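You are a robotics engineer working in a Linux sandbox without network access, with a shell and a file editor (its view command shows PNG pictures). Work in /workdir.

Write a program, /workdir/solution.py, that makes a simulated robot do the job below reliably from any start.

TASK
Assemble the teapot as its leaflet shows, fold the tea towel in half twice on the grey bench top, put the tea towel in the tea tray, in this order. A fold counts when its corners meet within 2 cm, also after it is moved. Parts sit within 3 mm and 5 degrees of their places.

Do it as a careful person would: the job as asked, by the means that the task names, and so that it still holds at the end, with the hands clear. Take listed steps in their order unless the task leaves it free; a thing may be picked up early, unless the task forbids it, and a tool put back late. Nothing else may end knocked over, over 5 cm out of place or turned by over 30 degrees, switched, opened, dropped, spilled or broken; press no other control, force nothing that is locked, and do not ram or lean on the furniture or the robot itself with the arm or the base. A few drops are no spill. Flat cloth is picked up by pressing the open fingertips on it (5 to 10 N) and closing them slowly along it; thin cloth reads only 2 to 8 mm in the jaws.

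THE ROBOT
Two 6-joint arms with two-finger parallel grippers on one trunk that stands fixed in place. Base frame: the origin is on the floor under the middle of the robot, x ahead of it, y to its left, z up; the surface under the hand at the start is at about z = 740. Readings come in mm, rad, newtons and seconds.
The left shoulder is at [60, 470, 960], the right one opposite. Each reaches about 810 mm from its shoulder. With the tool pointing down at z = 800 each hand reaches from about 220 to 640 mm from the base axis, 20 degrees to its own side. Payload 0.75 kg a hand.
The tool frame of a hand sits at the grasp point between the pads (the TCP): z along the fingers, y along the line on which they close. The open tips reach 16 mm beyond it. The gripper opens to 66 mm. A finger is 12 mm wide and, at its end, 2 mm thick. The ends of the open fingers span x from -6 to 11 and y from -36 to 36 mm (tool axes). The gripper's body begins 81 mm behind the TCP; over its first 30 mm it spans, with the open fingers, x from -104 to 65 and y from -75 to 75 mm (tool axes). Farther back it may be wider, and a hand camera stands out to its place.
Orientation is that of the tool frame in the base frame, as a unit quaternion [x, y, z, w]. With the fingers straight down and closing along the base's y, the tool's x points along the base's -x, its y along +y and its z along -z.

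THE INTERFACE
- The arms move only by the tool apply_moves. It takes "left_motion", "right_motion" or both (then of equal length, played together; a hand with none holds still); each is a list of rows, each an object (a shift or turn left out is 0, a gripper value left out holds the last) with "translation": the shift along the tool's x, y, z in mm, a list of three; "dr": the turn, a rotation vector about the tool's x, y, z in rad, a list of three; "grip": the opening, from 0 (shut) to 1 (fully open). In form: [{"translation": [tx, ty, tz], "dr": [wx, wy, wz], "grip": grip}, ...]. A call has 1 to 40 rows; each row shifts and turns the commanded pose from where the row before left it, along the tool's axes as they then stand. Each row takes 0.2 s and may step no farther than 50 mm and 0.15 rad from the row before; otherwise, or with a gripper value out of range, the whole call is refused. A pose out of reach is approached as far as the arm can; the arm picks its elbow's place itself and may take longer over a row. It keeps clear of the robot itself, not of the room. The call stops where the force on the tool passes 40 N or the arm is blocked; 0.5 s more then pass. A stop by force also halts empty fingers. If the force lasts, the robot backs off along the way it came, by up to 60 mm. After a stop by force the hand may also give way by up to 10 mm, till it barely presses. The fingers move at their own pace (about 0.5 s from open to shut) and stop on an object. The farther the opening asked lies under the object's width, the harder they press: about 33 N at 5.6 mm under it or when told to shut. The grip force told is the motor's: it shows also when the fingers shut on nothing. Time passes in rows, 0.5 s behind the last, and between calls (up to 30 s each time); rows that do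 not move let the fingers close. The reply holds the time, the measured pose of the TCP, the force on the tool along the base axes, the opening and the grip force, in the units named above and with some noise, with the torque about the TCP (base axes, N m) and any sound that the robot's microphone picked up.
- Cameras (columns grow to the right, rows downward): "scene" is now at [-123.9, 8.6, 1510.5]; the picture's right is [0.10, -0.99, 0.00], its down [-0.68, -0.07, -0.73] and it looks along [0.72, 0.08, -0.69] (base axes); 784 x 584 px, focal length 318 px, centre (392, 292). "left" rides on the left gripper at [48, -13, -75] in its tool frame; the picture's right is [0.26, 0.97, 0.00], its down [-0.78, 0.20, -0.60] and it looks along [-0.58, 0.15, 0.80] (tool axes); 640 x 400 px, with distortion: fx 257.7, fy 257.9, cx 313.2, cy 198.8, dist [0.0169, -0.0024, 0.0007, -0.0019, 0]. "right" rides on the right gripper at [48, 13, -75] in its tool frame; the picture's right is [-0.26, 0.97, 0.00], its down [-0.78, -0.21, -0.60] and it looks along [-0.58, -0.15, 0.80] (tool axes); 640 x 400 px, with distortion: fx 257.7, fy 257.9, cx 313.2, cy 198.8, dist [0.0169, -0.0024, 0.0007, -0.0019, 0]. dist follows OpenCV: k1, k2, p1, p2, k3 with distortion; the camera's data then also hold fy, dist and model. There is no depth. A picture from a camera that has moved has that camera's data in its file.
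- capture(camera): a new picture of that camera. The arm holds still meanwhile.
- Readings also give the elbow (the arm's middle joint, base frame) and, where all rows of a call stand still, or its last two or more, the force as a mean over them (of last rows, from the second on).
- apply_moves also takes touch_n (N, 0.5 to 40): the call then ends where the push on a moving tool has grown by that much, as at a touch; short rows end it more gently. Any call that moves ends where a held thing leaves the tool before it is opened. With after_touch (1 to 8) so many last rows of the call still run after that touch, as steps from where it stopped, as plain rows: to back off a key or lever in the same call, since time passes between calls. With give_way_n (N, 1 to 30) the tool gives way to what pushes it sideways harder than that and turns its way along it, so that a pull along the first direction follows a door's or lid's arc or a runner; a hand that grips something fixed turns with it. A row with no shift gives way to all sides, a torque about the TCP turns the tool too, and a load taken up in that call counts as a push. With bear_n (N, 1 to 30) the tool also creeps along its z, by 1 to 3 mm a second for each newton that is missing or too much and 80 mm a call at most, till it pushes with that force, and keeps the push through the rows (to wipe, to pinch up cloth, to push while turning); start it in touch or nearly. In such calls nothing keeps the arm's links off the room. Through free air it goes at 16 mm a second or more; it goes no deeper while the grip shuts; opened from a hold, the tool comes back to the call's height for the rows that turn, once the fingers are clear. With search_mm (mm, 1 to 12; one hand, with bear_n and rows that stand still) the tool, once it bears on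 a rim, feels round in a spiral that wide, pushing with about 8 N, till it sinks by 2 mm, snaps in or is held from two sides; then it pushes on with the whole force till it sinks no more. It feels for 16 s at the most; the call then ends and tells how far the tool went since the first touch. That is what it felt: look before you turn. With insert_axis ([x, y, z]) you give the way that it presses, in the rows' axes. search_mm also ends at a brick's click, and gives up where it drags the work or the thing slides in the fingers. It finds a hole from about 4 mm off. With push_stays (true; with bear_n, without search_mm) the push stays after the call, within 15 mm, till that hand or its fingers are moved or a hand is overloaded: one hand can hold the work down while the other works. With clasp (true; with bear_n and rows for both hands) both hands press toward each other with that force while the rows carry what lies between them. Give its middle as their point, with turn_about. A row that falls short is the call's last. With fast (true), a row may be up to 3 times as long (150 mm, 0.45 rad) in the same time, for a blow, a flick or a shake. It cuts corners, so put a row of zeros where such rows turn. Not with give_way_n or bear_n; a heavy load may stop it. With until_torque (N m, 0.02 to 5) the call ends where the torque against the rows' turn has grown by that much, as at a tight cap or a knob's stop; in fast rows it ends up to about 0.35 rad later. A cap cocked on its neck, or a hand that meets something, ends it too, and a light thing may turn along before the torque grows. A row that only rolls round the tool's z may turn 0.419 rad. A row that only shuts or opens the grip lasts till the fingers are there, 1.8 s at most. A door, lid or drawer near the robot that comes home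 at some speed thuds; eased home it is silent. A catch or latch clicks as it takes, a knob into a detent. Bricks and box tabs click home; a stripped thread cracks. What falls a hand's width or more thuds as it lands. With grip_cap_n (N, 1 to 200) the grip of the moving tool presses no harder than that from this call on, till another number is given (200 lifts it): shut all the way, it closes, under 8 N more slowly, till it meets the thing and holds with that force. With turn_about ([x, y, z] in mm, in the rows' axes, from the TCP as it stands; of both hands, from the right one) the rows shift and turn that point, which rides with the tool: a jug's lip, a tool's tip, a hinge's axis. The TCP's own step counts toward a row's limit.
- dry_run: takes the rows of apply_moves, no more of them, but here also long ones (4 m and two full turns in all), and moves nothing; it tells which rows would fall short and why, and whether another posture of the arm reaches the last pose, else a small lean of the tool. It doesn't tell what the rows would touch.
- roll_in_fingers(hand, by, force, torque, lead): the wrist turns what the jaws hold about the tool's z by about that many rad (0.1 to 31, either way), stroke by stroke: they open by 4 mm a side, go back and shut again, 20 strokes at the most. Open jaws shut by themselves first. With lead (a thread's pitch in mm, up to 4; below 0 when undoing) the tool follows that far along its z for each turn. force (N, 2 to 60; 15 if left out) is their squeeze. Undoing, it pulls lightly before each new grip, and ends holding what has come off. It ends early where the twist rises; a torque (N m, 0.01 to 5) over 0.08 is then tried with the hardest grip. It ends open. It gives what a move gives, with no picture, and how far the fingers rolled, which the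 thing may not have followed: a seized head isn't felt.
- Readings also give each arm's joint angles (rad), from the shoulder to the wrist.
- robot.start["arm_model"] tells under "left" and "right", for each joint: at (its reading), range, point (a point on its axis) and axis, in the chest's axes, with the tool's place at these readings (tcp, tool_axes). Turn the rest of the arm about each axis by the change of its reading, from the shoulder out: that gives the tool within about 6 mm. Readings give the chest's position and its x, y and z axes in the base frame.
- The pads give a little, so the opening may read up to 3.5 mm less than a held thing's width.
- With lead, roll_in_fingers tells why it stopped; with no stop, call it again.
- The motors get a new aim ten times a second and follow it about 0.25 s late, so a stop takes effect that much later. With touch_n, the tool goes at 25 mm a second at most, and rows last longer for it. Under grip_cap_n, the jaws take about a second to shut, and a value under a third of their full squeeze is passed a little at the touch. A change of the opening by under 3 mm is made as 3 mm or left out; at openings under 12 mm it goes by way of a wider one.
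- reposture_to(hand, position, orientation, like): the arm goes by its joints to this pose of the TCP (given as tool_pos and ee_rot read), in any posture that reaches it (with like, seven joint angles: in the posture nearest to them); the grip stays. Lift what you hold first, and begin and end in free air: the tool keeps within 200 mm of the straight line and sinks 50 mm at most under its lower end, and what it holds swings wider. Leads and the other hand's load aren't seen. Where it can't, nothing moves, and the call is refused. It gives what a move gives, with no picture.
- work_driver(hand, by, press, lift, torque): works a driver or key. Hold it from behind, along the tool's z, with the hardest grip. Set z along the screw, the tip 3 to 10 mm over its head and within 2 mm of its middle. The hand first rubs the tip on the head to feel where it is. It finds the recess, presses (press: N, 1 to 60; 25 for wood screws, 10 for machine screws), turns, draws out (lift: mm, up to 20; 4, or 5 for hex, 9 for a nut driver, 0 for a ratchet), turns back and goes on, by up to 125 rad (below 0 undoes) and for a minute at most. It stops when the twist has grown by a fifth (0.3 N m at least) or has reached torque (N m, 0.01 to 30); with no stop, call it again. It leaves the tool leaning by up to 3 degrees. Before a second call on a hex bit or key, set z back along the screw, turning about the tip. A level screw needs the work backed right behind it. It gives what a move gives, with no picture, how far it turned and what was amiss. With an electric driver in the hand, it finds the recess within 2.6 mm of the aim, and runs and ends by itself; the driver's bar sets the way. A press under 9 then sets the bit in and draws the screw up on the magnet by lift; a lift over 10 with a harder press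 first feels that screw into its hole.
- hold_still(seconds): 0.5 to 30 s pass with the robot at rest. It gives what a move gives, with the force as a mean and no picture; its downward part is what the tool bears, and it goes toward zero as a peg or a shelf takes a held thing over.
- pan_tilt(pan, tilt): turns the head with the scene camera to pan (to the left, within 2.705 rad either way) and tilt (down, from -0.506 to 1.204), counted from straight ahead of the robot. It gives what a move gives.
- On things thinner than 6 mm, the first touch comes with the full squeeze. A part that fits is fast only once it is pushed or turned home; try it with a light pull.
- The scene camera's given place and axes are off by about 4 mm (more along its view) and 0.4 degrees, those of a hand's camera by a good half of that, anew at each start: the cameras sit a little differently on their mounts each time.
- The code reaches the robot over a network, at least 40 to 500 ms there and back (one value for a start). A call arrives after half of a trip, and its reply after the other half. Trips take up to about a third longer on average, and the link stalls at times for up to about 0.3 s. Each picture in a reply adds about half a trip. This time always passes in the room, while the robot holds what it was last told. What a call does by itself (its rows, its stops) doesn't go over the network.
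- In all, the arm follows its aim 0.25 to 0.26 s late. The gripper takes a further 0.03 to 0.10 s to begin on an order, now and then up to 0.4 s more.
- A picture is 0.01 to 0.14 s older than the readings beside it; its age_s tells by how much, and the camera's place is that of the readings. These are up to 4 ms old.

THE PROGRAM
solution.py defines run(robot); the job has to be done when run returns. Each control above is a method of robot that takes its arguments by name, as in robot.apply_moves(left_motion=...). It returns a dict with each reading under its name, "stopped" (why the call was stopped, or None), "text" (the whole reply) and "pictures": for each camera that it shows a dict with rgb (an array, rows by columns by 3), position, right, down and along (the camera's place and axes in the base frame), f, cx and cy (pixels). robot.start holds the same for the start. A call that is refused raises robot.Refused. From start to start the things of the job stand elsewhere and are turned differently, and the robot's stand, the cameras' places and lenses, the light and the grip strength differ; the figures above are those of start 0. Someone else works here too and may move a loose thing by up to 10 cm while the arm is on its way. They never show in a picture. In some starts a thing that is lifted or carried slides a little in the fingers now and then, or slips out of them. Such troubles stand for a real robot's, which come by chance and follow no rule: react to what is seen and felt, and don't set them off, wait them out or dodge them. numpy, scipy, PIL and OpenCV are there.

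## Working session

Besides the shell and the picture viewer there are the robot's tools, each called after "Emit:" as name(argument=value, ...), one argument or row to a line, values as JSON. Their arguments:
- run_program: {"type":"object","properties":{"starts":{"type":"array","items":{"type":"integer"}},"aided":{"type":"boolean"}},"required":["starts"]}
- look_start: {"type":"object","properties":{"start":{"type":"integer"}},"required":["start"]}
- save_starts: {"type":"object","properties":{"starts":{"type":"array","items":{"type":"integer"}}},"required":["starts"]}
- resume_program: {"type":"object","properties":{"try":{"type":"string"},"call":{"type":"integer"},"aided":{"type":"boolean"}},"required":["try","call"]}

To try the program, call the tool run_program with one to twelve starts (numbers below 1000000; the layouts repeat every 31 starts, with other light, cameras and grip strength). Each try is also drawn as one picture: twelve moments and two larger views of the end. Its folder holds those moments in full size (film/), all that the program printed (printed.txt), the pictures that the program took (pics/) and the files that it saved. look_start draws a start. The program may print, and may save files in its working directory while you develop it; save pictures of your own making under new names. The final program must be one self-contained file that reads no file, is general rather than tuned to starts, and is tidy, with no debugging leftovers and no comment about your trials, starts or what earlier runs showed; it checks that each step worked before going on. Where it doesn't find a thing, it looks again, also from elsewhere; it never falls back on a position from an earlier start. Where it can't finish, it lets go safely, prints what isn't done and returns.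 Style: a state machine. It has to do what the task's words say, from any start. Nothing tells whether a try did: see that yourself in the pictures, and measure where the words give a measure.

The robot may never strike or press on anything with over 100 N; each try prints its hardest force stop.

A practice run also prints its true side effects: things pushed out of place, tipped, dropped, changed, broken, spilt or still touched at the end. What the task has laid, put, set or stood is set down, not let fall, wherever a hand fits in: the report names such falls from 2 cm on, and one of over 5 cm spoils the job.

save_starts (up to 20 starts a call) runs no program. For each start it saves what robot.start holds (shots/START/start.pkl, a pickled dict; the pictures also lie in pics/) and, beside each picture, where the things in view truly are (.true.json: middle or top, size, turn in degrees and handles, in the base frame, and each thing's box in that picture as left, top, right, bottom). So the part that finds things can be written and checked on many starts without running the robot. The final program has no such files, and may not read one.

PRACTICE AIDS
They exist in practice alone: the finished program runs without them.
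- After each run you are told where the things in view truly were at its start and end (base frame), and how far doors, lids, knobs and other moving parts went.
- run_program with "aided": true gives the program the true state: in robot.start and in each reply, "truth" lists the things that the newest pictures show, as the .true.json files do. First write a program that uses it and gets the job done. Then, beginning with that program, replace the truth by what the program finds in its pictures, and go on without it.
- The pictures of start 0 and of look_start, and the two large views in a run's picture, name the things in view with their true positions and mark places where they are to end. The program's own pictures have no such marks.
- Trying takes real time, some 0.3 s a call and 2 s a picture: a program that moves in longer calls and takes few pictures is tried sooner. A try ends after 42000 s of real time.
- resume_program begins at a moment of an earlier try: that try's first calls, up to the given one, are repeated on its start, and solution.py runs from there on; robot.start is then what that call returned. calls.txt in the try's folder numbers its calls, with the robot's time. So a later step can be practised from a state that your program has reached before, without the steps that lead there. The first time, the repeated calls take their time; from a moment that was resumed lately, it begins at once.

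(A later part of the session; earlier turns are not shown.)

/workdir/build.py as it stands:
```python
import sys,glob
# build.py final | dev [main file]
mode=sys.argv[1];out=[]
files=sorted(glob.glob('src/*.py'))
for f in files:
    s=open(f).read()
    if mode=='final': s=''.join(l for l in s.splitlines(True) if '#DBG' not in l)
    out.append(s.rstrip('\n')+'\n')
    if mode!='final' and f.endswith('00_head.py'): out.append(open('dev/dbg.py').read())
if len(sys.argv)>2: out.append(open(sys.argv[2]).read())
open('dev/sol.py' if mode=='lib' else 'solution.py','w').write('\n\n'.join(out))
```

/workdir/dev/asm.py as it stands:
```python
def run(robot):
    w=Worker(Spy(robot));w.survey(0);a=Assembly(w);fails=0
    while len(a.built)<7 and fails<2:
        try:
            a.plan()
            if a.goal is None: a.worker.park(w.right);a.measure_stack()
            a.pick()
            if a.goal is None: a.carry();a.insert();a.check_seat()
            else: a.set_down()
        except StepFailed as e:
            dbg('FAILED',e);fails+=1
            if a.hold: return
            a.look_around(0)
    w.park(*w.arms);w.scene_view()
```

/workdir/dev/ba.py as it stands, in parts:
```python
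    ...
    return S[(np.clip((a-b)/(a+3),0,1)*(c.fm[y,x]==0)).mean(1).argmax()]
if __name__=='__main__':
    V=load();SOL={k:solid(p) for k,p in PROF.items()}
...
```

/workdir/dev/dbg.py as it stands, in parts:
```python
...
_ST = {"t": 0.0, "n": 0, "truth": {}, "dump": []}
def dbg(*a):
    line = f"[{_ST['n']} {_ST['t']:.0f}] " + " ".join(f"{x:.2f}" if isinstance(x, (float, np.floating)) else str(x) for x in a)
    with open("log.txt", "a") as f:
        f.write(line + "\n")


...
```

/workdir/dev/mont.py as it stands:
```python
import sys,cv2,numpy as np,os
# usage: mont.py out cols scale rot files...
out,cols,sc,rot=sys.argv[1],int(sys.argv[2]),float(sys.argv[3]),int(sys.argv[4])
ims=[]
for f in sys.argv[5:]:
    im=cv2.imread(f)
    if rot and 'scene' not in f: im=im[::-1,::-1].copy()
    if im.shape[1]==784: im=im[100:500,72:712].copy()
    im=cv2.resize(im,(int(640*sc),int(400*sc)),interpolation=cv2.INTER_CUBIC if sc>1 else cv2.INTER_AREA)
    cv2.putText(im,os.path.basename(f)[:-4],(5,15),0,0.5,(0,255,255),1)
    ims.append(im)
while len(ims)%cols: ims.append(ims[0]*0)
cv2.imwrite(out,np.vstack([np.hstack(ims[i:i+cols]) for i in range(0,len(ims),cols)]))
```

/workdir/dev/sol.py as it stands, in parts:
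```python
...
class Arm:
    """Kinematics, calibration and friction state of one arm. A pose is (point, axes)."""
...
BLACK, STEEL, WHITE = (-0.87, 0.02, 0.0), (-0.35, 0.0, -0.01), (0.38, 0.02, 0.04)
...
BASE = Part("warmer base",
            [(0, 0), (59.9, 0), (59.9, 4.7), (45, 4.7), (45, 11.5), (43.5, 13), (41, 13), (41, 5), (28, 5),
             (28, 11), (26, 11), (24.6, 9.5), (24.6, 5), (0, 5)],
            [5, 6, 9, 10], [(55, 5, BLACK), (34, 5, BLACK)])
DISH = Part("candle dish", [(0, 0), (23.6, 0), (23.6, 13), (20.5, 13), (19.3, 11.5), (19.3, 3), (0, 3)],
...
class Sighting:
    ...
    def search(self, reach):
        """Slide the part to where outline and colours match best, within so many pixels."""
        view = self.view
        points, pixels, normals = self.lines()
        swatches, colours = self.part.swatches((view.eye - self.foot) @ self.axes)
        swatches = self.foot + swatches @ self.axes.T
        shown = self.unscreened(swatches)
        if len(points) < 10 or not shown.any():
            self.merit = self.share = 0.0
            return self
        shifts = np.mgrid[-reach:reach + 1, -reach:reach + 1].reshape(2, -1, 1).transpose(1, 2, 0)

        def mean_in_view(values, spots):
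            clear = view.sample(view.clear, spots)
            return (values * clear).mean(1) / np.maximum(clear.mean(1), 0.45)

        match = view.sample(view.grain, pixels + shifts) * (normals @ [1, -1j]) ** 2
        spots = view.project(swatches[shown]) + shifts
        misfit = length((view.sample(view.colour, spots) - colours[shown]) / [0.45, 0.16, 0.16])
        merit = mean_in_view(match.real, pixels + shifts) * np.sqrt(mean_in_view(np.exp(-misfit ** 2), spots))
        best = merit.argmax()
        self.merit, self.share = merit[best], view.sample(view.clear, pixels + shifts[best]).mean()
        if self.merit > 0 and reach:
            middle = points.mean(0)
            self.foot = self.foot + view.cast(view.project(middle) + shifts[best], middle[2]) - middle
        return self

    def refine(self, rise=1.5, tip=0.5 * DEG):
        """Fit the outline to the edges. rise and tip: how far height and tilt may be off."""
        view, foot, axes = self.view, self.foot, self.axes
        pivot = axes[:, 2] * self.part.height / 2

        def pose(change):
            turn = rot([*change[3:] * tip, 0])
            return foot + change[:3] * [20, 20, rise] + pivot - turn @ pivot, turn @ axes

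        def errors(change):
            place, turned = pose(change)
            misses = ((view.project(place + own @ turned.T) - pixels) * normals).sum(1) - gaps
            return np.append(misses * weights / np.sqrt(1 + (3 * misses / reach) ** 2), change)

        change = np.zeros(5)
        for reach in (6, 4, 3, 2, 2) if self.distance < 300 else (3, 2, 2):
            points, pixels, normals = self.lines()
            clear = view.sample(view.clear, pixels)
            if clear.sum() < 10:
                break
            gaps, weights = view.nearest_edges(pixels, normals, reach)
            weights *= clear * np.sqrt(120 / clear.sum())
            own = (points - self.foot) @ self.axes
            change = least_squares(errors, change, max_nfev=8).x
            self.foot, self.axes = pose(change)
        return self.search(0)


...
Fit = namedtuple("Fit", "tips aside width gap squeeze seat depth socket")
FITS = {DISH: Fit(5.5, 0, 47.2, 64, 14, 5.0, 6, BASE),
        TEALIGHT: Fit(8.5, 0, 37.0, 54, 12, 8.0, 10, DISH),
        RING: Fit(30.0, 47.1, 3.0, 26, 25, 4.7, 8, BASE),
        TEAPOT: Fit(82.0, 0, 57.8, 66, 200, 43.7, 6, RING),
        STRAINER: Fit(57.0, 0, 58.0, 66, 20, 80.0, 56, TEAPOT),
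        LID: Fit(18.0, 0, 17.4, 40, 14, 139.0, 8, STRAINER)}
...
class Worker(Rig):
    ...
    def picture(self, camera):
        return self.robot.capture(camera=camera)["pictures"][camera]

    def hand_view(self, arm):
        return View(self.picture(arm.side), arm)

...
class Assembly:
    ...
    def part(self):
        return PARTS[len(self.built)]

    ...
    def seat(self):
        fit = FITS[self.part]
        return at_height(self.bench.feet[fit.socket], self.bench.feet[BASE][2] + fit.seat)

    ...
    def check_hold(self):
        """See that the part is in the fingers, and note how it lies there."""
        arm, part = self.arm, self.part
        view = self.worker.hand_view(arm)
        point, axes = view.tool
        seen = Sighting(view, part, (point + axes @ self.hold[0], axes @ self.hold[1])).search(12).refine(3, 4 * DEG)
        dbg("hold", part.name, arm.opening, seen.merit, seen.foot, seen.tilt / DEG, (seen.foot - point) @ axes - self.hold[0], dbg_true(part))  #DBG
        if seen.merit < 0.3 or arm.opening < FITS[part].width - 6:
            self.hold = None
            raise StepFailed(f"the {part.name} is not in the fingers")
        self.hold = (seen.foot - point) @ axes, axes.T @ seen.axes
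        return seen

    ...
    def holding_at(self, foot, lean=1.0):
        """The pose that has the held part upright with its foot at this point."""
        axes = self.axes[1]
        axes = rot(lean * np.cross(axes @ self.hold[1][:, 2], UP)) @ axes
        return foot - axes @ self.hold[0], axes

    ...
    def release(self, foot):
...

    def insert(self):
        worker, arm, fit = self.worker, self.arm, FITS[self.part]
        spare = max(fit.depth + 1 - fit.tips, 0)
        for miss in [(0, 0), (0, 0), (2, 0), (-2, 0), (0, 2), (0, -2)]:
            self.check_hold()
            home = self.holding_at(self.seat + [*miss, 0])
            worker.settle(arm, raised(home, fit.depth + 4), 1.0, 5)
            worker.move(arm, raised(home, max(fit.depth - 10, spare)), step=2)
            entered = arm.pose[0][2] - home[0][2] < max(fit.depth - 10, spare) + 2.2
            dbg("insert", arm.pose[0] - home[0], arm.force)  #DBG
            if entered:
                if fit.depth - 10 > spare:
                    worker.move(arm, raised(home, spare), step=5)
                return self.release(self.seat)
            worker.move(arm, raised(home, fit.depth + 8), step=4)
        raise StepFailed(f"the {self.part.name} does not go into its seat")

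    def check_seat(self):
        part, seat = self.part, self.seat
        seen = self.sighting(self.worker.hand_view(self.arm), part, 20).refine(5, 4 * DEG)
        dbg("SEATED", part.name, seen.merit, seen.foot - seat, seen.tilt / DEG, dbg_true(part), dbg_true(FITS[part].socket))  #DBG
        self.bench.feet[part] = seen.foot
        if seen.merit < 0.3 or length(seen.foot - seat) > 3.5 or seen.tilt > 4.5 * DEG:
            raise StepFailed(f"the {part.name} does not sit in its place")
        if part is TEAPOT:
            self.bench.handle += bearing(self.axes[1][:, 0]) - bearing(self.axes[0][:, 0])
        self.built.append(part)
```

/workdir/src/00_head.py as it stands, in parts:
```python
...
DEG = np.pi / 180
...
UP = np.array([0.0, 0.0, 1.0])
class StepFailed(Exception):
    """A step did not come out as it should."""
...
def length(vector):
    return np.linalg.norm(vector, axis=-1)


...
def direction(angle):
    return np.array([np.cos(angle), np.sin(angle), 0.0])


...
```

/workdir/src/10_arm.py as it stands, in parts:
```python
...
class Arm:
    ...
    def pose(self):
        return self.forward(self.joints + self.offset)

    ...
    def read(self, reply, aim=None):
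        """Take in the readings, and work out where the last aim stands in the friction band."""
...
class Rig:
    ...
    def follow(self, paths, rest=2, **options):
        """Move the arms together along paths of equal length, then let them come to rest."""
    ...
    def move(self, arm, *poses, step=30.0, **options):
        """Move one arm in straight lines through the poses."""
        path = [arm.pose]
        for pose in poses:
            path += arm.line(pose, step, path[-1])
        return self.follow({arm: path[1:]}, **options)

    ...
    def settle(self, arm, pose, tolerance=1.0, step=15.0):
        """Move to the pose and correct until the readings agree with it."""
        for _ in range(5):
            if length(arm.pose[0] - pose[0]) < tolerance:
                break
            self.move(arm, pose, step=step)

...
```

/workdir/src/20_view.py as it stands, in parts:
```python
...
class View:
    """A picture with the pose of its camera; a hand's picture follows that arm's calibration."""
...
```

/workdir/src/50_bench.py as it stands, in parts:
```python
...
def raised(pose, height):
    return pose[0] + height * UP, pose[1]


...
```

```bash
cd /workdir; for s in 8 19 27; do echo == $s; grep -vE "towel|tray|leaflet|mount|handle|around" runs/009_start$s/log.txt | cut -c1-220; done; python3 dev/mont.py /tmp/m.png 3 0.8 1 $(ls runs/009_start8/pics/*right.png | tail -2) $(ls runs/009_start19/pics/*left.png | tail -9 | head -4)  $(ls runs/009_start27/pics/*left.png | tail -4|head -3)
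```

```text
== 8
[31 85] calibrated [(array([ 0.9, -0.3,  0. , -2.5,  1.2,  6. ]), 16), (array([ 1.1, -0.2,  0.4, -2.8, -1. ,  2.6]), 12)]
[31 85] plan candle dish right [290.   0. 742.] [(-4, 35), (94, 35)]
[34 100] seen candle dish 0.62 [ 667.1 -171.7  741.7] TRUE [668.0, -172.0, 746.0] z [740.0, 753.0] tilt 0
[45 119] hold candle dish 47.20 0.27 [ 664.2 -170.2  761.9] 2.49 [ 0.4  1.5 -1.7] TRUE [667.0, -172.0, 766.0] z [759.0, 773.0] tilt 0
[45 119] FAILED the candle dish is not in the fingers
== 19
[31 82] calibrated [(array([-0.3,  0.1, -0.5,  0.7,  0.9, -2.8]), 15), (array([-0.3, -0. , -0.1,  1. ,  0.2,  2. ]), 10)]
[31 82] plan candle dish right [380.  60. 742.] [(34, 25), (59, 25)]
[34 98] seen candle dish 0.72 [ 612.5 -100.4  740.6] TRUE [614.0, -101.0, 746.0] z [740.0, 753.0] tilt 0
[46 116] hold candle dish 46.40 0.45 [ 611.6 -101.2  757.8] 0.37 [ 0.9 -0.1  0.4] TRUE [613.0, -102.0, 764.0] z [757.0, 771.0] tilt 0
[48 121] hold candle dish 46.40 0.57 [378.   62.1 761.6] 0.44 [ 0.2 -0.1 -0.1] TRUE [379.0, 61.0, 767.0] z [760.0, 774.0] tilt 1
[56 141] stack 0.77 [497.9 242.1 742.1] [497.9 242.1 742.1] TRUE [499.0, 242.0, 746.0] z [740.0, 753.0] tilt 0
[56 141] plan candle dish left None [(-52, 0), (-28, 0)]
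[59 145] seen candle dish 0.69 [379.7  60.6 745.4] TRUE [382.0, 60.0, 747.0] z [741.0, 754.0] tilt 0
[70 163] hold candle dish 47.20 0.51 [379.   61.3 763.3] 0.47 [ 0.6 -0.   0.1] TRUE [381.0, 61.0, 765.0] z [759.0, 772.0] tilt 0
[72 167] hold candle dish 47.20 0.64 [472.3 255.5 802.8] 0.25 [ 0.1 -0.  -0.4] TRUE [474.0, 255.0, 805.0] z [798.0, 812.0] tilt 1
[72 167] stack? 0.71 0.73 [0.1 0.2 0.1]
[74 169] hold candle dish 47.20 0.63 [497.7 241.2 773.4] 0.61 [-0.  -0.1  0.1] TRUE [500.0, 241.0, 776.0] z [769.0, 783.0] tilt 1
[80 180] insert [ 0.4 -0.1  4.8] [-1.5  0.9  4.2]
[82 182] hold candle dish 47.20 0.62 [495.8 242.  757.9] 3.42 [ 1.4 -0.8  0.4] TRUE [500.0, 242.0, 761.0] z [752.0, 769.0] tilt 4
[83 184] insert [-0.9  0.1  4. ] [-0.1  0.2  2.8]
[85 186] hold candle dish 47.20 0.55 [497.2 241.5 758.6] 2.76 [-0.2 -0.6  0.4] TRUE [500.0, 242.0, 762.0] z [753.0, 771.0] tilt 4
[88 192] insert [-0.1  0.4  4.4] [-3.7  1.5  8.6]
[90 194] hold candle dish 47.20 0.50 [499.7 242.1 756. ] 1.38 [-0.2  0.1  0. ] TRUE [503.0, 243.0, 759.0] z [749.0, 770.0] tilt 7
[94 200] insert [1.2 0.6 4.1] [-1.3  0.4  5.5]
[96 202] hold candle dish 46.80 0.63 [494.7 242.3 755.9] 0.76 [-0.3 -0.2  0.3] TRUE [498.0, 243.0, 760.0] z [751.0, 769.0] tilt 5
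[102 212] insert [-1.1  0.4  4.7] [-1.2  0.3  4.2]
[104 214] hold candle dish 46.60 0.65 [498.8 244.9 759.6] 4.95 [-0.5  1.5 -1. ] TRUE [500.0, 244.0, 762.0] z [753.0, 771.0] tilt 5
[107 220] insert [0.1 1.6 4.4] [-3.4  1.9  6.7]
[108 221] FAILED the candle dish does not go into its seat
== 27
[31 82] calibrated [(array([-1. , -0.1, -0. ,  2.8, -0.9,  4.2]), 12), (array([ 0.1, -0.3,  0.5,  0.3, -1.1,  3. ]), 15)]
[31 82] plan candle dish right [380.  60. 742.] [(4, 15), (59, 15)]
[34 96] seen candle dish 0.72 [ 694.5 -421.8  742.2] TRUE [695.0, -423.0, 746.0] z [740.0, 753.0] tilt 0
[45 114] hold candle dish 47.30 0.58 [ 694.3 -421.6  760.1] 1.41 [-2.4  0.   0.9] TRUE [693.0, -423.0, 766.0] z [759.0, 772.0] tilt 0
[47 122] hold candle dish 47.30 0.59 [378.5  59.8 762.9] 0.69 [ 0.3 -0.  -0.6] TRUE [378.0, 61.0, 770.0] z [763.0, 778.0] tilt 1
[55 142] stack 0.74 [486.9 260.3 741.9] [486.9 260.3 741.9] TRUE [485.0, 259.0, 746.0] z [740.0, 753.0] tilt 0
[55 142] plan candle dish left None [(-52, 0), (-26, 0)]
[58 147] seen candle dish 0.75 [381.2  62.1 740.7] TRUE [379.0, 61.0, 747.0] z [741.0, 754.0] tilt 0
[69 166] hold candle dish 46.80 0.48 [378.7  62.2 759.3] 1.45 [-1.2  0.4 -1.8] TRUE [376.0, 61.0, 765.0] z [758.0, 771.0] tilt 0
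[71 170] hold candle dish 46.80 0.54 [460.4 275.2 803.8] 0.52 [ 0.  -0.2 -0.1] TRUE [458.0, 273.0, 811.0] z [804.0, 819.0] tilt 1
[71 170] stack? 0.59 0.68 [ 0.3 -0.1  0.1]
[73 173] hold candle dish 46.80 0.48 [485.6 262.2 773.7] 0.43 [-0.1  0.1  0.1] TRUE [483.0, 261.0, 781.0] z [774.0, 788.0] tilt 1
[79 184] insert [ 1.1 -0.5  3.3] [-0.7  0.4  2. ]
[84 190] SEATED candle dish 0.78 [-2.3  0.4  2. ] 5.20 TRUE [485.0, 259.0, 753.0] z [746.0, 759.0] tilt 0 TRUE [485.0, 259.0, 746.0] z [740.0, 753.0] tilt 0
[84 190] FAILED the candle dish does not sit in its place
[87 197] FAILED the warmer base is out of reach
```

View /tmp/m.png

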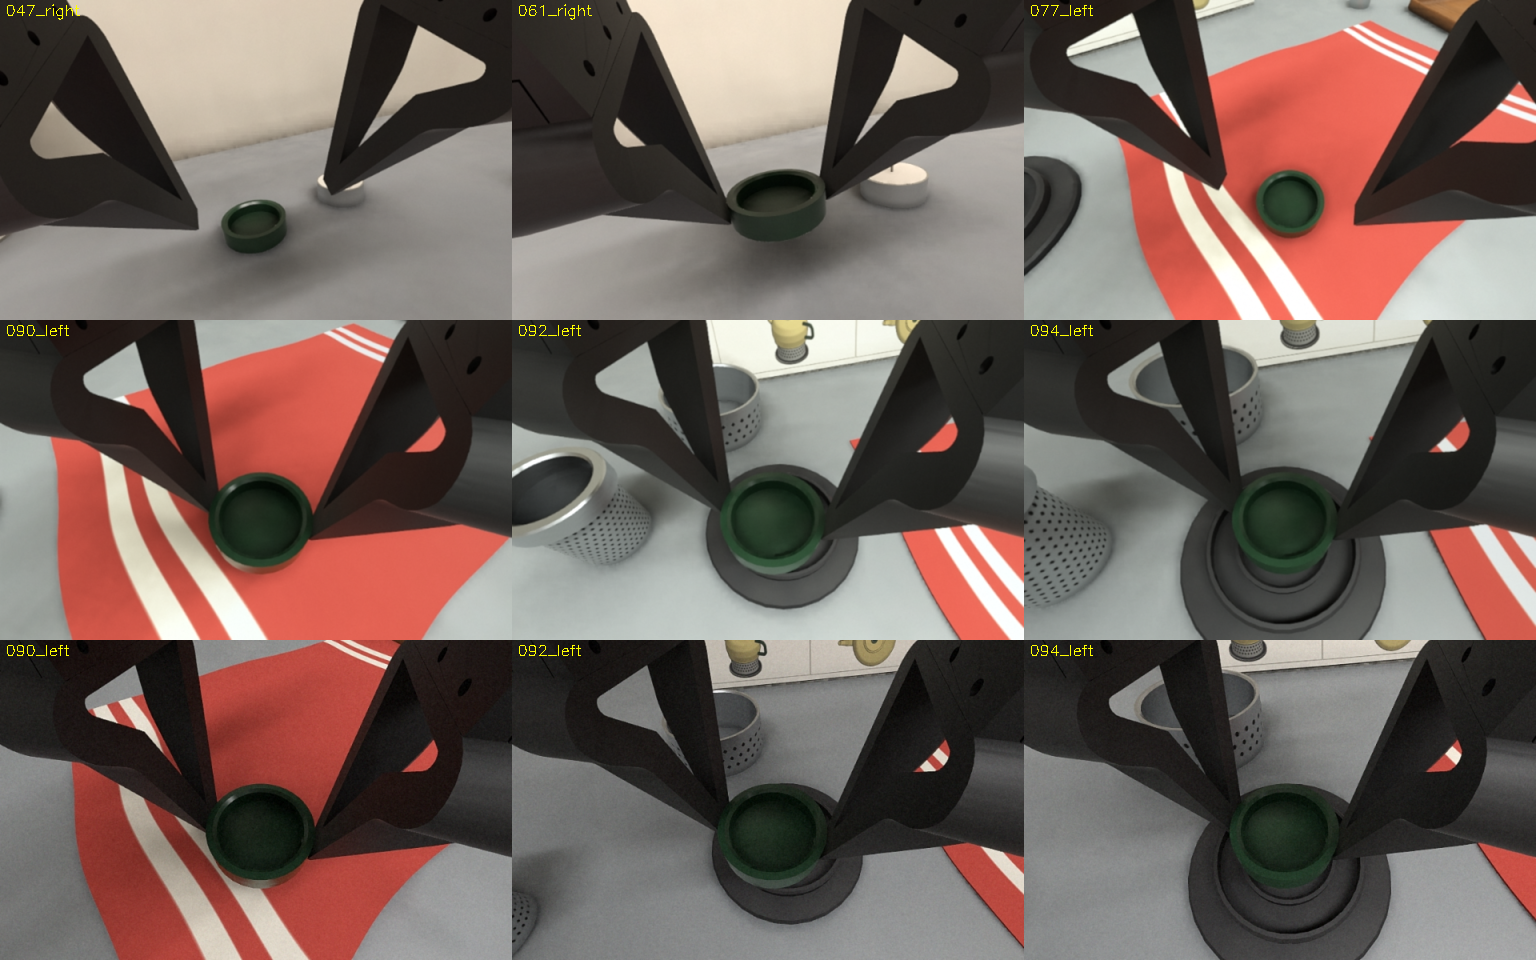

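```bash
cd /workdir && cat > dev/rep.py <<'E'
def rep(f,*pairs):
    f='/workdir/'+(f if '/' in f else __import__('glob').glob(f'/workdir/src/{f}*')[0][9:]);s=open(f).read()
    for a,b in zip(pairs[::2],pairs[1::2]):
        if '...' in a and a not in s:
            x,y=a.split('...');assert s.count(x)==1,(x,s.count(x));i=s.index(x);j=s.index(y,i+len(x)) if y else len(s);s=s[:i]+b+s[j:]
        else:
            assert s.count(a)==1,(a,s.count(a));s=s.replace(a,b)
    open(f,'w').write(s)
E
python3 - <<'E'
import sys;sys.path.insert(0,'dev')
from rep import rep
rep('30',"np.sqrt(mean_in_view(np.exp(-misfit ** 2), spots))","np.sqrt(mean_in_view(1 / (1 + misfit ** 2), spots))",
"/ [0.45, 0.16, 0.16])","/ ([0.7, 0.22, 0.22] if view.arm else [0.4, 0.13, 0.13]))",
"np.sqrt(120 / clear.sum())","np.sqrt(5 / clear.sum())","rise=1.5, tip=0.5 * DEG","rise=0.4, tip=0.3 * DEG",
"[(0, 0), (59.9, 0), (59.9, 4.7)...            [5, 6, 9, 10]","""[(0, 0), (59.9, 0), (59.9, 4.5), (58.4, 6), (45, 6), (45, 11.5), (43.5, 13), (41, 13), (41, 6), (28, 6),
             (28, 11), (26, 11), (24.6, 9.5), (24.6, 6), (0, 6)],
""","[5, 6, 9, 10], [(55, 5, BLACK), (34, 5, BLACK)]","[6, 7, 10, 11], [(55, 6, BLACK), (34, 6, BLACK)]")
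rep('60',"14, 5.0, 6, BASE","25, 6.0, 5, BASE","Fit(5.5,","Fit(4.5,","12, 8.0, 10","20, 9.0, 10","25, 4.7, 8","25, 6.0, 7","43.7","45.0","80.0, 56","81.0, 56","139.0","140.0")
rep('70',"search(12).refine(3, 4 * DEG)","search(12).refine(0.4, 3 * DEG)",
"    def insert(self):...    def check_seat",'''    def insert(self):
        """Lower the part along a narrowing helix, so that it finds the mouth of its seat."""
        worker, arm, fit = self.worker, self.arm, FITS[self.part]
        spare = max(fit.depth - fit.tips, 0)
        inside = max(fit.depth - 6, spare)
        for radius in (1.5, 2.5, 3.5):
            self.check_hold()
            point, axes = home = self.holding_at(self.seat)
            worker.settle(arm, raised(home, fit.depth + 4), 1.5, 5)
            helix = [(point + radius * min(4 - 4 * t, 1) * direction(8 * np.pi * t)
                      + np.interp(t, (0, 1), (fit.depth + 2, inside)) * UP, axes) for t in np.linspace(0, 1, 26)]
            worker.follow({arm: helix})
            dbg("insert", arm.pose[0] - home[0] - inside * UP, arm.force)  #DBG
            if arm.pose[0][2] - point[2] < inside + 2.5:
                if inside > spare:
                    worker.move(arm, raised(home, spare), step=5)
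                return self.release(self.seat)
            worker.move(arm, raised(home, fit.depth + 8), step=4)
        raise StepFailed(f"the {self.part.name} does not go into its seat")

''',"length(seen.foot - seat) > 3.5 or seen.tilt > 4.5 * DEG","length(seen.foot - seat) > 7 or seen.tilt > 9 * DEG",
"        self.built.append(part)","        self.bench.feet[part] = seat\n        self.built.append(part)",
"        return View(self.picture(arm.side), arm)","        return dbg_view(self.picture(arm.side), arm)  #DBG\n        return View(self.picture(arm.side), arm)")
open('dev/dbg.py','a').write('''

def dbg_view(pic, arm):
    import sys
    with open("views.pkl", "ab") as f:
        pickle.dump(dict(n=_ST["n"], tag=sys._getframe(2).f_code.co_name, pic=pic, side=arm.side, q=arm.joints, w=arm.opening, offset=arm.offset, mount=arm.mount, truth=dict(_ST["truth"])), f)
    return View(pic, arm)
''')
rep('dev/asm.py',"            if a.hold: return\n","            if a.hold or fails>1 or 'where it was' not in str(e): return\n")
E
python3 build.py dev dev/asm.py
```

```text
(no output)
```

Emit:
run_program(
  starts=[8,19,27],
  aided=true,
)

```text
start 8: the program ran to its end; ended at 622 s after 284 calls; force stops 0; side effects: tt lid is still touched; picture: runs/010_start8/film.png
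truly, at the start (base frame, mm): teapot warmer base middle [431.0, 325.0, 746.0], turned -92.0 degrees; candle dish middle [668.0, -172.0, 746.0], turned 175.0 degrees; tealight middle [679.0, -254.0, 748.0], turned 100.0 degrees; warmer ring middle [532.0, 453.0, 762.0], turned 90.0 degrees; enamel teapot middle [277.0, 340.0, 786.0], turned -82.0 degrees; tea strainer middle [586.0, 260.0, 773.0], turned 126.0 degrees; teapot lid middle [600.0, -397.0, 756.0], turned -158.0 degrees; tea towel middle [342.0, -10.0, 741.0], its own corners [[184.0, -207.0, 741.0], [465.0, -223.0, 741.0], [493.0, 179.0, 741.0], [212.0, 194.0, 744.0]], 100% lying open; grey bench top top [550.0, 0.0, 740.0], turned -90.0 degrees; tray top [371.0, -353.0, 746.0], turned -88.0 degrees; tea tray middle [371.0, -353.0, 749.0], turned -88.0 degrees
truly, at the end (base frame, mm): teapot warmer base middle [430.0, 325.0, 746.0], turned -92.0 degrees; warmer ring middle [430.0, 325.0, 768.0], turned 80.0 degrees; enamel teapot middle [432.0, 325.0, 831.0], turned -120.0 degrees; tea strainer middle [432.0, 325.0, 855.0], turned 121.0 degrees; teapot lid middle [431.0, 326.0, 906.0], turned -57.0 degrees; tea towel middle [342.0, -10.0, 741.0], its own corners [[184.0, -207.0, 741.0], [465.0, -223.0, 741.0], [493.0, 179.0, 741.0], [212.0, 194.0, 744.0]], 100% lying open; grey bench top top [550.0, 0.0, 740.0], turned -90.0 degrees; tray top [371.0, -353.0, 746.0], turned -88.0 degrees; teapot leaflet middle [767.0, 262.0, 873.0], turned -88.0 degrees

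start 19: the program ran to its end; ended at 214 s after 93 calls; force stops 0; side effects: tt dish is still touched; picture: runs/010_start19/film.png
truly, at the start (base frame, mm): teapot warmer base middle [499.0, 242.0, 746.0], turned -80.0 degrees; candle dish middle [614.0, -101.0, 746.0], turned -106.0 degrees; tealight middle [628.0, -295.0, 748.0], turned -111.0 degrees; warmer ring middle [637.0, 284.0, 762.0], turned 87.0 degrees; enamel teapot middle [319.0, 336.0, 786.0], turned -93.0 degrees; tea strainer middle [518.0, 369.0, 773.0], turned 123.0 degrees; teapot lid middle [753.0, -448.0, 756.0], turned 83.0 degrees; tea towel middle [435.0, -49.0, 741.0], its own corners [[286.0, -254.0, 742.0], [568.0, -256.0, 741.0], [577.0, 147.0, 741.0], [295.0, 149.0, 744.0]], 100% lying open; grey bench top top [600.0, -50.0, 740.0], turned -90.0 degrees; tray top [410.0, -398.0, 746.0], turned -109.0 degrees; tea tray middle [410.0, -398.0, 749.0], turned -109.0 degrees
truly, at the end (base frame, mm): teapot warmer base middle [501.0, 241.0, 746.0], turned -80.0 degrees; candle dish middle [501.0, 241.0, 761.0], turned -47.0 degrees; tealight middle [628.0, -295.0, 748.0], turned -111.0 degrees; warmer ring middle [637.0, 284.0, 762.0], turned 87.0 degrees; enamel teapot middle [319.0, 336.0, 786.0], turned -93.0 degrees; tea strainer middle [518.0, 369.0, 773.0], turned 123.0 degrees; teapot lid middle [753.0, -448.0, 756.0], turned 83.0 degrees; tea towel middle [435.0, -49.0, 741.0], its own corners [[286.0, -253.0, 741.0], [568.0, -256.0, 741.0], [577.0, 147.0, 741.0], [295.0, 149.0, 744.0]], 100% lying open; grey bench top top [600.0, -50.0, 740.0], turned -90.0 degrees; tray top [410.0, -398.0, 746.0], turned -109.0 degrees; teapot leaflet middle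 [827.0, 79.0, 873.0], turned -84.0 degrees; tea tray middle [410.0, -398.0, 749.0], turned -109.0 degrees

start 27: the program ran to its end; ended at 360 s after 164 calls; force stops 0; side effects: tt ring is still touched; picture: runs/010_start27/film.png
truly, at the start (base frame, mm): teapot warmer base middle [485.0, 259.0, 746.0], turned -88.0 degrees; candle dish middle [695.0, -423.0, 746.0], turned -178.0 degrees; tealight middle [621.0, -415.0, 748.0], turned 20.0 degrees; warmer ring middle [618.0, 305.0, 762.0], turned 88.0 degrees; enamel teapot middle [316.0, 340.0, 786.0], turned -85.0 degrees; tea strainer middle [460.0, 461.0, 773.0], turned 160.0 degrees; teapot lid middle [722.0, -278.0, 756.0], turned -74.0 degrees; tea towel middle [448.0, -65.0, 741.0], its own corners [[300.0, -268.0, 748.0], [579.0, -265.0, 760.0], [590.0, 130.0, 741.0], [309.0, 132.0, 743.0]], 100% lying open; grey bench top top [600.0, -50.0, 740.0], turned -90.0 degrees; tray top [420.0, -364.0, 746.0], turned -88.0 degrees; tea tray middle [420.0, -364.0, 749.0], turned -88.0 degrees
truly, at the end (base frame, mm): teapot warmer base middle [485.0, 258.0, 746.0], turned -88.0 degrees; candle dish middle [486.0, 259.0, 753.0], turned -103.0 degrees; tealight middle [486.0, 258.0, 758.0], turned 104.0 degrees; warmer ring middle [616.0, 306.0, 783.0], turned 85.0 degrees; enamel teapot middle [316.0, 340.0, 786.0], turned -85.0 degrees; tea strainer middle [460.0, 461.0, 773.0], turned 160.0 degrees; teapot lid middle [722.0, -278.0, 756.0], turned -74.0 degrees; tea towel middle [448.0, -65.0, 741.0], its own corners [[298.0, -267.0, 741.0], [578.0, -265.0, 761.0], [590.0, 130.0, 741.0], [309.0, 131.0, 743.0]], 100% lying open; grey bench top top [600.0, -50.0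, 740.0], turned -90.0 degrees; tray top [420.0, -364.0, 746.0], turned -88.0 degrees; teapot leaflet middle [846.0, 149.0, 873.0], turned -94.0 degrees
```

```bash
cd /workdir; for s in 8 19 27; do echo == $s; grep -E "SEATED|FAIL|insert|stack\?|TEXT" runs/010_start$s/log.txt | cut -c1-200; done
```

```text
== 8
[72 179] stack? 0.78 0.72 [-0.3 -0.3  0. ]
[76 191] insert [-1.  -0.5  3. ] [-4.4  2.5  9.8]
[84 208] insert [-0.9 -1.6  3.8] [-4.5  0.6  9.6]
[89 220] insert [0.2 0.8 1.4] [-0.8 -0.5  6.9]
[94 227] SEATED candle dish 0.81 [-1.5  0.4 -0.7] 0.68 TRUE [431.0, 326.0, 753.0] z [746.0, 759.0] tilt 0 TRUE [430.0, 325.0, 746.0] z [740.0, 753.0] tilt 0
[98 239] FAILED the tealight is not where it was
[142 332] stack? 0.76 0.68 [ 0.3 -0.2  0. ]
[146 344] insert [ 0.2 -1.   2.3] [-2.2  0.5  5.9]
[152 352] SEATED tealight 0.92 [ 0.1 -0.1  2.3] 0.71 TRUE [430.0, 325.0, 758.0] z [750.0, 766.0] tilt 0 TRUE [429.0, 325.0, 752.0] z [746.0, 759.0] tilt 0
[170 383] stack? 0.73 0.76 [ 0.1 -0.5 -0. ]
[174 395] insert [ 2.5 -0.1  1.7] [-1.   0.2  2.5]
[180 404] SEATED warmer ring 0.57 [-0.9 -1.1 -0.5] 0.26 TRUE [431.0, 325.0, 768.0] z [746.0, 791.0] tilt 0 TRUE [430.0, 325.0, 746.0] z [740.0, 753.0] tilt 0
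[195 428] stack? 0.59 1.00 [ 0.6 -0.2 -0. ]
[200 442] insert [-0.4 -0.4  0.2] [0.5 0.1 4. ]
[205 449] SEATED teapot 0.86 [-0.4 -0.5  0.5] 0.62 TRUE [430.0, 325.0, 831.0] z [785.0, 877.0] tilt 0 TRUE [430.0, 325.0, 768.0] z [746.0, 791.0] tilt 0
[218 472] stack? 0.76 0.95 [-0.5  0.1 -0. ]
[223 486] insert [-0.4  0.2 -1.6] [ 0.6 -0.9  0.5]
[229 496] SEATED strainer 0.63 [-0.6  0.  -0.4] 0.13 TRUE [429.0, 326.0, 855.0] z [822.0, 889.0] tilt 0 TRUE [429.0, 325.0, 831.0] z [785.0, 877.0] tilt 0
[269 584] stack? 0.83 0.98 [-0.5 -0.1  0. ]
[275 599] insert [ 0.8 -0.4  3.9] [-1.6 -0.7  8.8]
[279 609] insert [ 2.2 -0.   3.9] [-0.6 -0.8  4. ]
[283 620] insert [0.9 0.2 3.7] [0.7 0.3 2.7]
[284 622] FAILED the lid does not go into its seat
== 19
[74 171] stack? 0.77 0.72 [0.  0.6 0. ]
[82 189] insert [-0.1  0.4  2.5] [-1.6  0.  10.1]
[87 200] insert [-0.2 -0.4  3.1] [-1.   0.2  0.7]
[92 212] insert [ 1.7 -0.8  3.5] [-0.7  0.3  4.3]
[93 214] FAILED the candle dish does not go into its seat
== 27
[74 175] stack? 0.65 0.69 [-0.6  0.2  0. ]
[81 192] insert [-0.1 -1.   2.6] [0.1 0.2 5.5]
[85 202] insert [1.4 0.8 1.9] [0.5 0.2 0.3]
[90 209] SEATED candle dish 0.62 [1.1 1.6 0.7] 0.14 TRUE [487.0, 262.0, 755.0] z [745.0, 766.0] tilt 7 TRUE [485.0, 258.0, 746.0] z [740.0, 753.0] tilt 0
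[94 220] FAILED the tealight is not where it was
[134 303] stack? 0.69 0.72 [-0.4  0.6  0. ]
[138 315] insert [ 2.  -0.8  4.8] [-3.5  0.9  7.9]
[144 328] insert [-0.1 -1.   1. ] [ 0.7 -0.4 -0.2]
[150 337] SEATED tealight 0.89 [-0.5 -2.7  1.8] 0.65 TRUE [486.0, 258.0, 758.0] z [750.0, 766.0] tilt 0 TRUE [486.0, 259.0, 753.0] z [746.0, 759.0] tilt 0
[164 359] FAILED the warmer ring is not in the fingers
```

```bash
cd /workdir && (grep -E "seen|hold|stack " runs/010_start8/log.txt; echo; grep -E "seen|hold|stack " runs/010_start19/log.txt | tail -7; echo;  grep -E "seen|hold|stack " runs/010_start27/log.txt | tail -22) | sed 's/candle //;s/warmer //;s/\.0,/,/g;s/\.0\]/]/g;s/TRUE//' | cut -c1-150; cat > dev/vw.py <<'E'
import sys,pickle,glob;sys.path.insert(0,'/workdir/dev')
from sol import *
def load(run):
    out=[]
    with open(f'/workdir/runs/{run}/views.pkl','rb') as f:
        while True:
            try: out.append(pickle.load(f))
            except EOFError: return out
def mk(e):
    a=Arm(e['side']);a.joints=e['q'];a.opening=e['w'];a.offset=e['offset'];a.mount=e['mount'];return View(e['pic'],a)
def sheet(ims,cols,out='/tmp/m.png'):
    while len(ims)%cols: ims.append(ims[0]*0)
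    cv2.imwrite(out,np.vstack([np.hstack(ims[i:i+cols]) for i in range(0,len(ims),cols)]))
if __name__=='__main__':
    ims=[]
    for a in sys.argv[3:]:
        run,ns=a.split(':')
        for e in load(run):
            if str(e['n']) in ns.split(',') or e['tag'] in ns.split(','):
                im=cv2.resize(e['pic']['rgb'][::-1,::-1,::-1],None,fx=float(sys.argv[2]),fy=float(sys.argv[2]),interpolation=cv2.INTER_AREA);cv2.putText(im,f"{run[9:]}:{e['n']}",(5,15),0,.5,(0,255,255));ims.append(im)
    sheet(ims,int(sys.argv[1]))
E
python3 build.py lib; python3 dev/vw.py 4 0.7 010_start8:98,168,170,193,195,216,218,269,284 010_start27:90,164 010_start19:88
```

```text
[34 102] seen dish 0.75 [ 668.8 -172.3  740. ]  [668, -172, 746] z [740, 753] tilt 0
[47 124] hold dish 46.40 0.48 [ 670.5 -174.1  754.4] 0.71 [-2.6 -1.7  1.4]  [667, -173, 762] z [755, 769] tilt 1
[49 130] hold dish 46.40 0.52 [288.3  -0.4 761.6] 0.50 [ 0.1  0.4 -0.1]  [287, 1, 769] z [762, 776] tilt 1
[57 151] stack 0.79 [428.2 324.2 740. ] [428.2 324.2 740. ]  [431, 325, 746] z [740, 753] tilt 0
[60 156] seen dish 0.75 [287.9   1.9 742. ]  [290, 1, 747] z [741, 754] tilt 0
[70 173] hold dish 46.40 0.72 [287.   -0.2 760.7] 0.62 [-2.2 -0.4  0. ]  [289, 0, 768] z [761, 774] tilt 1
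[72 179] hold dish 46.40 0.65 [400.3 333.6 801.2] 0.08 [-0.   0.1  0. ]  [405, 335, 805] z [798, 811] tilt 0
[74 182] hold dish 46.40 0.65 [428.1 324.7 772.2] 0.11 [-0. -0.  0.]  [432, 326, 776] z [769, 782] tilt 0
[78 193] hold dish 46.20 0.62 [425.8 324.6 753.3] 0.34 [ 1.1 -1.6  0. ]  [432, 326, 758] z [749, 766] tilt 3
[86 210] hold dish 46.00 0.53 [431.6 327.1 756.6] 0.23 [-2.5  2.1 -0. ]  [434, 328, 761] z [751, 770] tilt 6
[98 239] seen tealight 0.02 [ 685.1 -274.5  740. ]  [637, -172, 748] z [740, 756] tilt 0
[104 254] seen tealight 0.71 [ 637.7 -173.1  740. ]  [637, -172, 748] z [740, 756] tilt 0
[115 274] hold tealight 36.40 0.64 [ 637.8 -175.3  757.3] 0.80 [-0.2 -0.6  0.1]  [636, -174, 765] z [757, 773] tilt 1
[117 280] hold tealight 36.40 0.82 [292.1   3.5 763.5] 0.44 [ 0.1  0.3 -0. ]  [291, 7, 771] z [762, 779] tilt 1
[125 301] stack 0.74 [427.2 324.6 740. ] [427.2 324.8 746. ]  [431, 326, 753] z [746, 759] tilt 0
[128 306] seen tealight 0.90 [290.5   4.4 742. ]  [293, 4, 749] z [741, 757] tilt 0
[140 326] hold tealight 36.10 0.61 [289.7   4.2 760.3] 0.50 [-1.2 -1.4 -0. ]  [293, 5, 768] z [760, 776] tilt 0
[142 332] hold tealight 36.00 0.74 [399.9 336.8 809.9] 0.95 [ 0.3  0.9 -0. ]  [405, 338, 812] z [803, 820] tilt 1
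[144 335] hold tealight 36.00 0.70 [425.6 327.1 777.6] 0.51 [0. 0. 0.]  [430, 328, 780] z [771, 788] tilt 0
[154 355] stack 0.75 [427.4 324.8 740. ] [427.4 324.8 740. ]  [430, 325, 746] z [740, 753] tilt 0
[157 360] seen ring 0.58 [530.2 452.2 740. ]  [532, 453, 762] z [740, 785] tilt 0
[168 379] hold ring 2.20 0.42 [533.3 451.3 756. ] 1.09 [-4.6  0.1 -0. ]  [536, 453, 778] z [755, 801] tilt 0
[170 383] hold ring 2.20 0.51 [400.8 337.3 804.1] 0.55 [1.1 1.  0. ]  [404, 338, 827] z [804, 851] tilt 1
[172 386] hold ring 2.20 0.55 [424.4 325.5 773.1] 0.57 [0. 0. 0.]  [427, 325, 797] z [773, 820] tilt 1
[182 406] stack 0.66 [427.  324.5 746. ] [427.  324.5 746. ]  [431, 325, 768] z [746, 791] tilt 0
[185 411] seen teapot 0.86 [274.  337.6 740. ]  [277, 340, 786] z [740, 832] tilt 0
[193 424] hold teapot 57.60 0.81 [272.2 339.3 757.8] 0.27 [ 0.   0.6 -0. ]  [276, 341, 805] z [758, 851] tilt 0
[195 428] hold teapot 57.60 0.79 [295.8 399.9 809.7] 0.33 [ 0.  -0.1 -0. ]  [300, 402, 856] z [808, 903] tilt 1
[197 431] hold teapot 57.60 0.73 [428.9 323.  812. ] 0.36 [ 0. -0. -0.]  [433, 325, 858] z [810, 906] tilt 1
[207 452] stack 0.83 [426.6 323.7 785. ] [426.6 323.7 785. ]  [430, 325, 831] z [785, 877] tilt 0
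[210 456] seen strainer 0.58 [581.9 260.7 740. ]  [586, 260, 773] z [740, 807] tilt 0
[216 467] hold strainer 56.20 0.39 [584.6 259.8 755.8] 0.31 [-4.3  0.8 -0. ]  [586, 260, 792] z [759, 826] tilt 0
[218 472] hold strainer 56.20 0.51 [400.4 333.4 931. ] 0.67 [ 0.6 -0.6 -0. ]  [403, 336, 968] z [934, 1002] tilt 1
[220 475] hold strainer 56.20 0.47 [424.9 323.5 900.2] 0.24 [ 0.3 -0.2 -0. ]  [428, 326, 937] z [903, 971] tilt 1
[233 507] seen lid 0.93 [ 600.8 -398.3  740. ]  [600, -397, 756] z [740, 772] tilt 0
[245 528] hold lid 16.90 0.87 [ 600.3 -398.8  756.1] 1.24 [-0.6 -0.1 -0. ]  [600, -398, 773] z [756, 789] tilt 0
[247 535] hold lid 16.90 0.85 [291.1   1.5 761.4] 0.54 [ 0.1 -0.  -0. ]  [290, 5, 776] z [760, 793] tilt 1
[255 555] stack 0.83 [426.2 324.3 785.1] [425.8 324.1 821. ]  [429, 326, 855] z [822, 889] tilt 0
[258 560] seen lid 0.93 [290.9   7.7 742. ]  [293, 8, 757] z [741, 773] tilt 0
[267 578] hold lid 16.90 0.67 [290.5   7.9 758.7] 0.44 [-0.5  0.   0. ]  [293, 9, 774] z [758, 790] tilt 0
[269 584] hold lid 16.90 0.48 [397.5 333.5 939. ] 0.58 [ 1.  -0.7  0. ]  [404, 336, 951] z [934, 967] tilt 1
[271 586] hold lid 16.90 0.62 [426.8 324.5 909.7] 0.11 [-0.8  0.3  0. ]  [431, 326, 922] z [905, 938] tilt 1
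[277 601] hold lid 16.90 0.48 [421.1 323.4 892.5] 0.63 [ 2.2 -1.5  0. ]  [427, 326, 903] z [887, 920] tilt 1
[281 611] hold lid 16.90 0.49 [425.5 326.1 893.9] 0.28 [0.2 1.  0. ]  [431, 327, 905] z [888, 921] tilt 1

[58 145] stack 0.79 [498.6 241.9 740. ] [498.6 241.9 740. ]  [499, 242, 746] z [740, 753] tilt 0
[61 150] seen dish 0.86 [377.8  59.9 742. ]  [379, 59, 747] z [741, 754] tilt 0
[72 167] hold dish 47.20 0.62 [379.   60.2 761.3] 0.50 [-0.9  0.1 -0. ]  [380, 60, 766] z [759, 772] tilt 0
[74 171] hold dish 46.60 0.59 [471.3 254.5 802.8] 0.22 [ 0.9 -1.6  0. ]  [474, 255, 807] z [800, 814] tilt 1
[76 174] hold dish 46.60 0.60 [500.9 242.8 773.9] 0.85 [-0.7  1.4  0. ]  [502, 242, 778] z [771, 785] tilt 1
[84 191] hold dish 46.60 0.62 [497.  243.  755.7] 0.15 [ 0.   0.1 -0. ]  [498, 243, 760] z [753, 766] tilt 0
[89 202] hold dish 46.40 0.56 [499.1 241.7 756.6] 0.37 [ 0.1 -0.1 -0. ]  [501, 241, 760] z [753, 767] tilt 1

[34 97] seen dish 0.76 [ 695.6 -422.4  740. ]  [695, -423, 746] z [740, 753] tilt 0
[46 117] hold dish 47.00 0.68 [ 697.2 -423.3  761.4] 1.39 [ 0.1  0.1 -0.1]  [696, -425, 767] z [761, 774] tilt 0
[48 124] hold dish 47.00 0.72 [380.2  62.2 761.4] 0.38 [ 0.1 -0.2 -0.1]  [379, 63, 769] z [762, 777] tilt 1
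[56 145] stack 0.76 [488. 260. 740.] [488. 260. 740.]  [485, 259, 746] z [740, 753] tilt 0
[59 150] seen dish 0.81 [381.2  62.  742. ]  [379, 60, 747] z [741, 754] tilt 0
[72 171] hold dish 46.50 0.58 [382.4  61.7 760.2] 0.12 [-0.7  0.3 -0. ]  [380, 61, 766] z [759, 773] tilt 0
[74 175] hold dish 46.50 0.58 [462.5 275.4 802.3] 0.39 [ 0.   0.1 -0. ]  [460, 274, 811] z [804, 817] tilt 0
[76 178] hold dish 46.50 0.53 [487.1 262.  769.9] 0.08 [-0.   0.1 -0. ]  [484, 261, 778] z [771, 785] tilt 0
[83 194] hold dish 46.50 0.51 [486.4 259.2 755.8] 0.29 [-0.  -0.2 -0. ]  [484, 258, 764] z [757, 771] tilt 1
[94 220] seen tealight 0.03 [ 640.2 -434.8  740. ]  [632, -483, 748] z [740, 756] tilt 0
[100 234] seen tealight 0.74 [ 634.3 -482.   740. ]  [632, -483, 748] z [740, 756] tilt 0
[108 248] hold tealight 36.40 0.38 [ 637.4 -482.8  755.8] 0.59 [-2.8  0.1  0.5]  [633, -484, 766] z [758, 774] tilt 0
[110 256] hold tealight 36.40 0.41 [380.   60.8 760.9] 1.05 [ 1.1  0.6 -0.2]  [378, 59, 773] z [765, 782] tilt 0
[118 276] stack 0.71 [487.7 259.3 740. ] [489.1 261.6 746. ]  [487, 262, 755] z [745, 766] tilt 7
[121 281] seen tealight 0.76 [381.2  58.  742. ]  [378, 57, 749] z [741, 757] tilt 0
[132 299] hold tealight 36.40 0.47 [383.6  59.1 761.3] 0.11 [0.2 1.  0. ]  [380, 57, 769] z [761, 777] tilt 0
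[134 303] hold tealight 36.40 0.43 [464.4 274.  810.6] 0.43 [-1.  -0.2  0. ]  [460, 272, 821] z [813, 829] tilt 1
[136 306] hold tealight 36.40 0.60 [486.2 261.6 780.7] 0.27 [ 0.8 -1.   0. ]  [483, 261, 791] z [783, 799] tilt 0
[140 317] hold tealight 36.40 0.39 [488.6 263.9 761.5] 0.53 [-0.8  0.8 -0. ]  [485, 263, 772] z [764, 780] tilt 0
[152 339] stack 0.73 [487.4 259.6 740. ] [487.3 259.5 740. ]  [485, 258, 746] z [740, 753] tilt 0
[155 343] seen ring 0.58 [620.3 306.1 740. ]  [618, 305, 762] z [740, 785] tilt 0
[164 359] hold ring 3.40 0.17 [623.  308.4 755.9] 0.59 [-4.4  2.1 -0. ]  [616, 306, 783] z [761, 806] tilt 0
```

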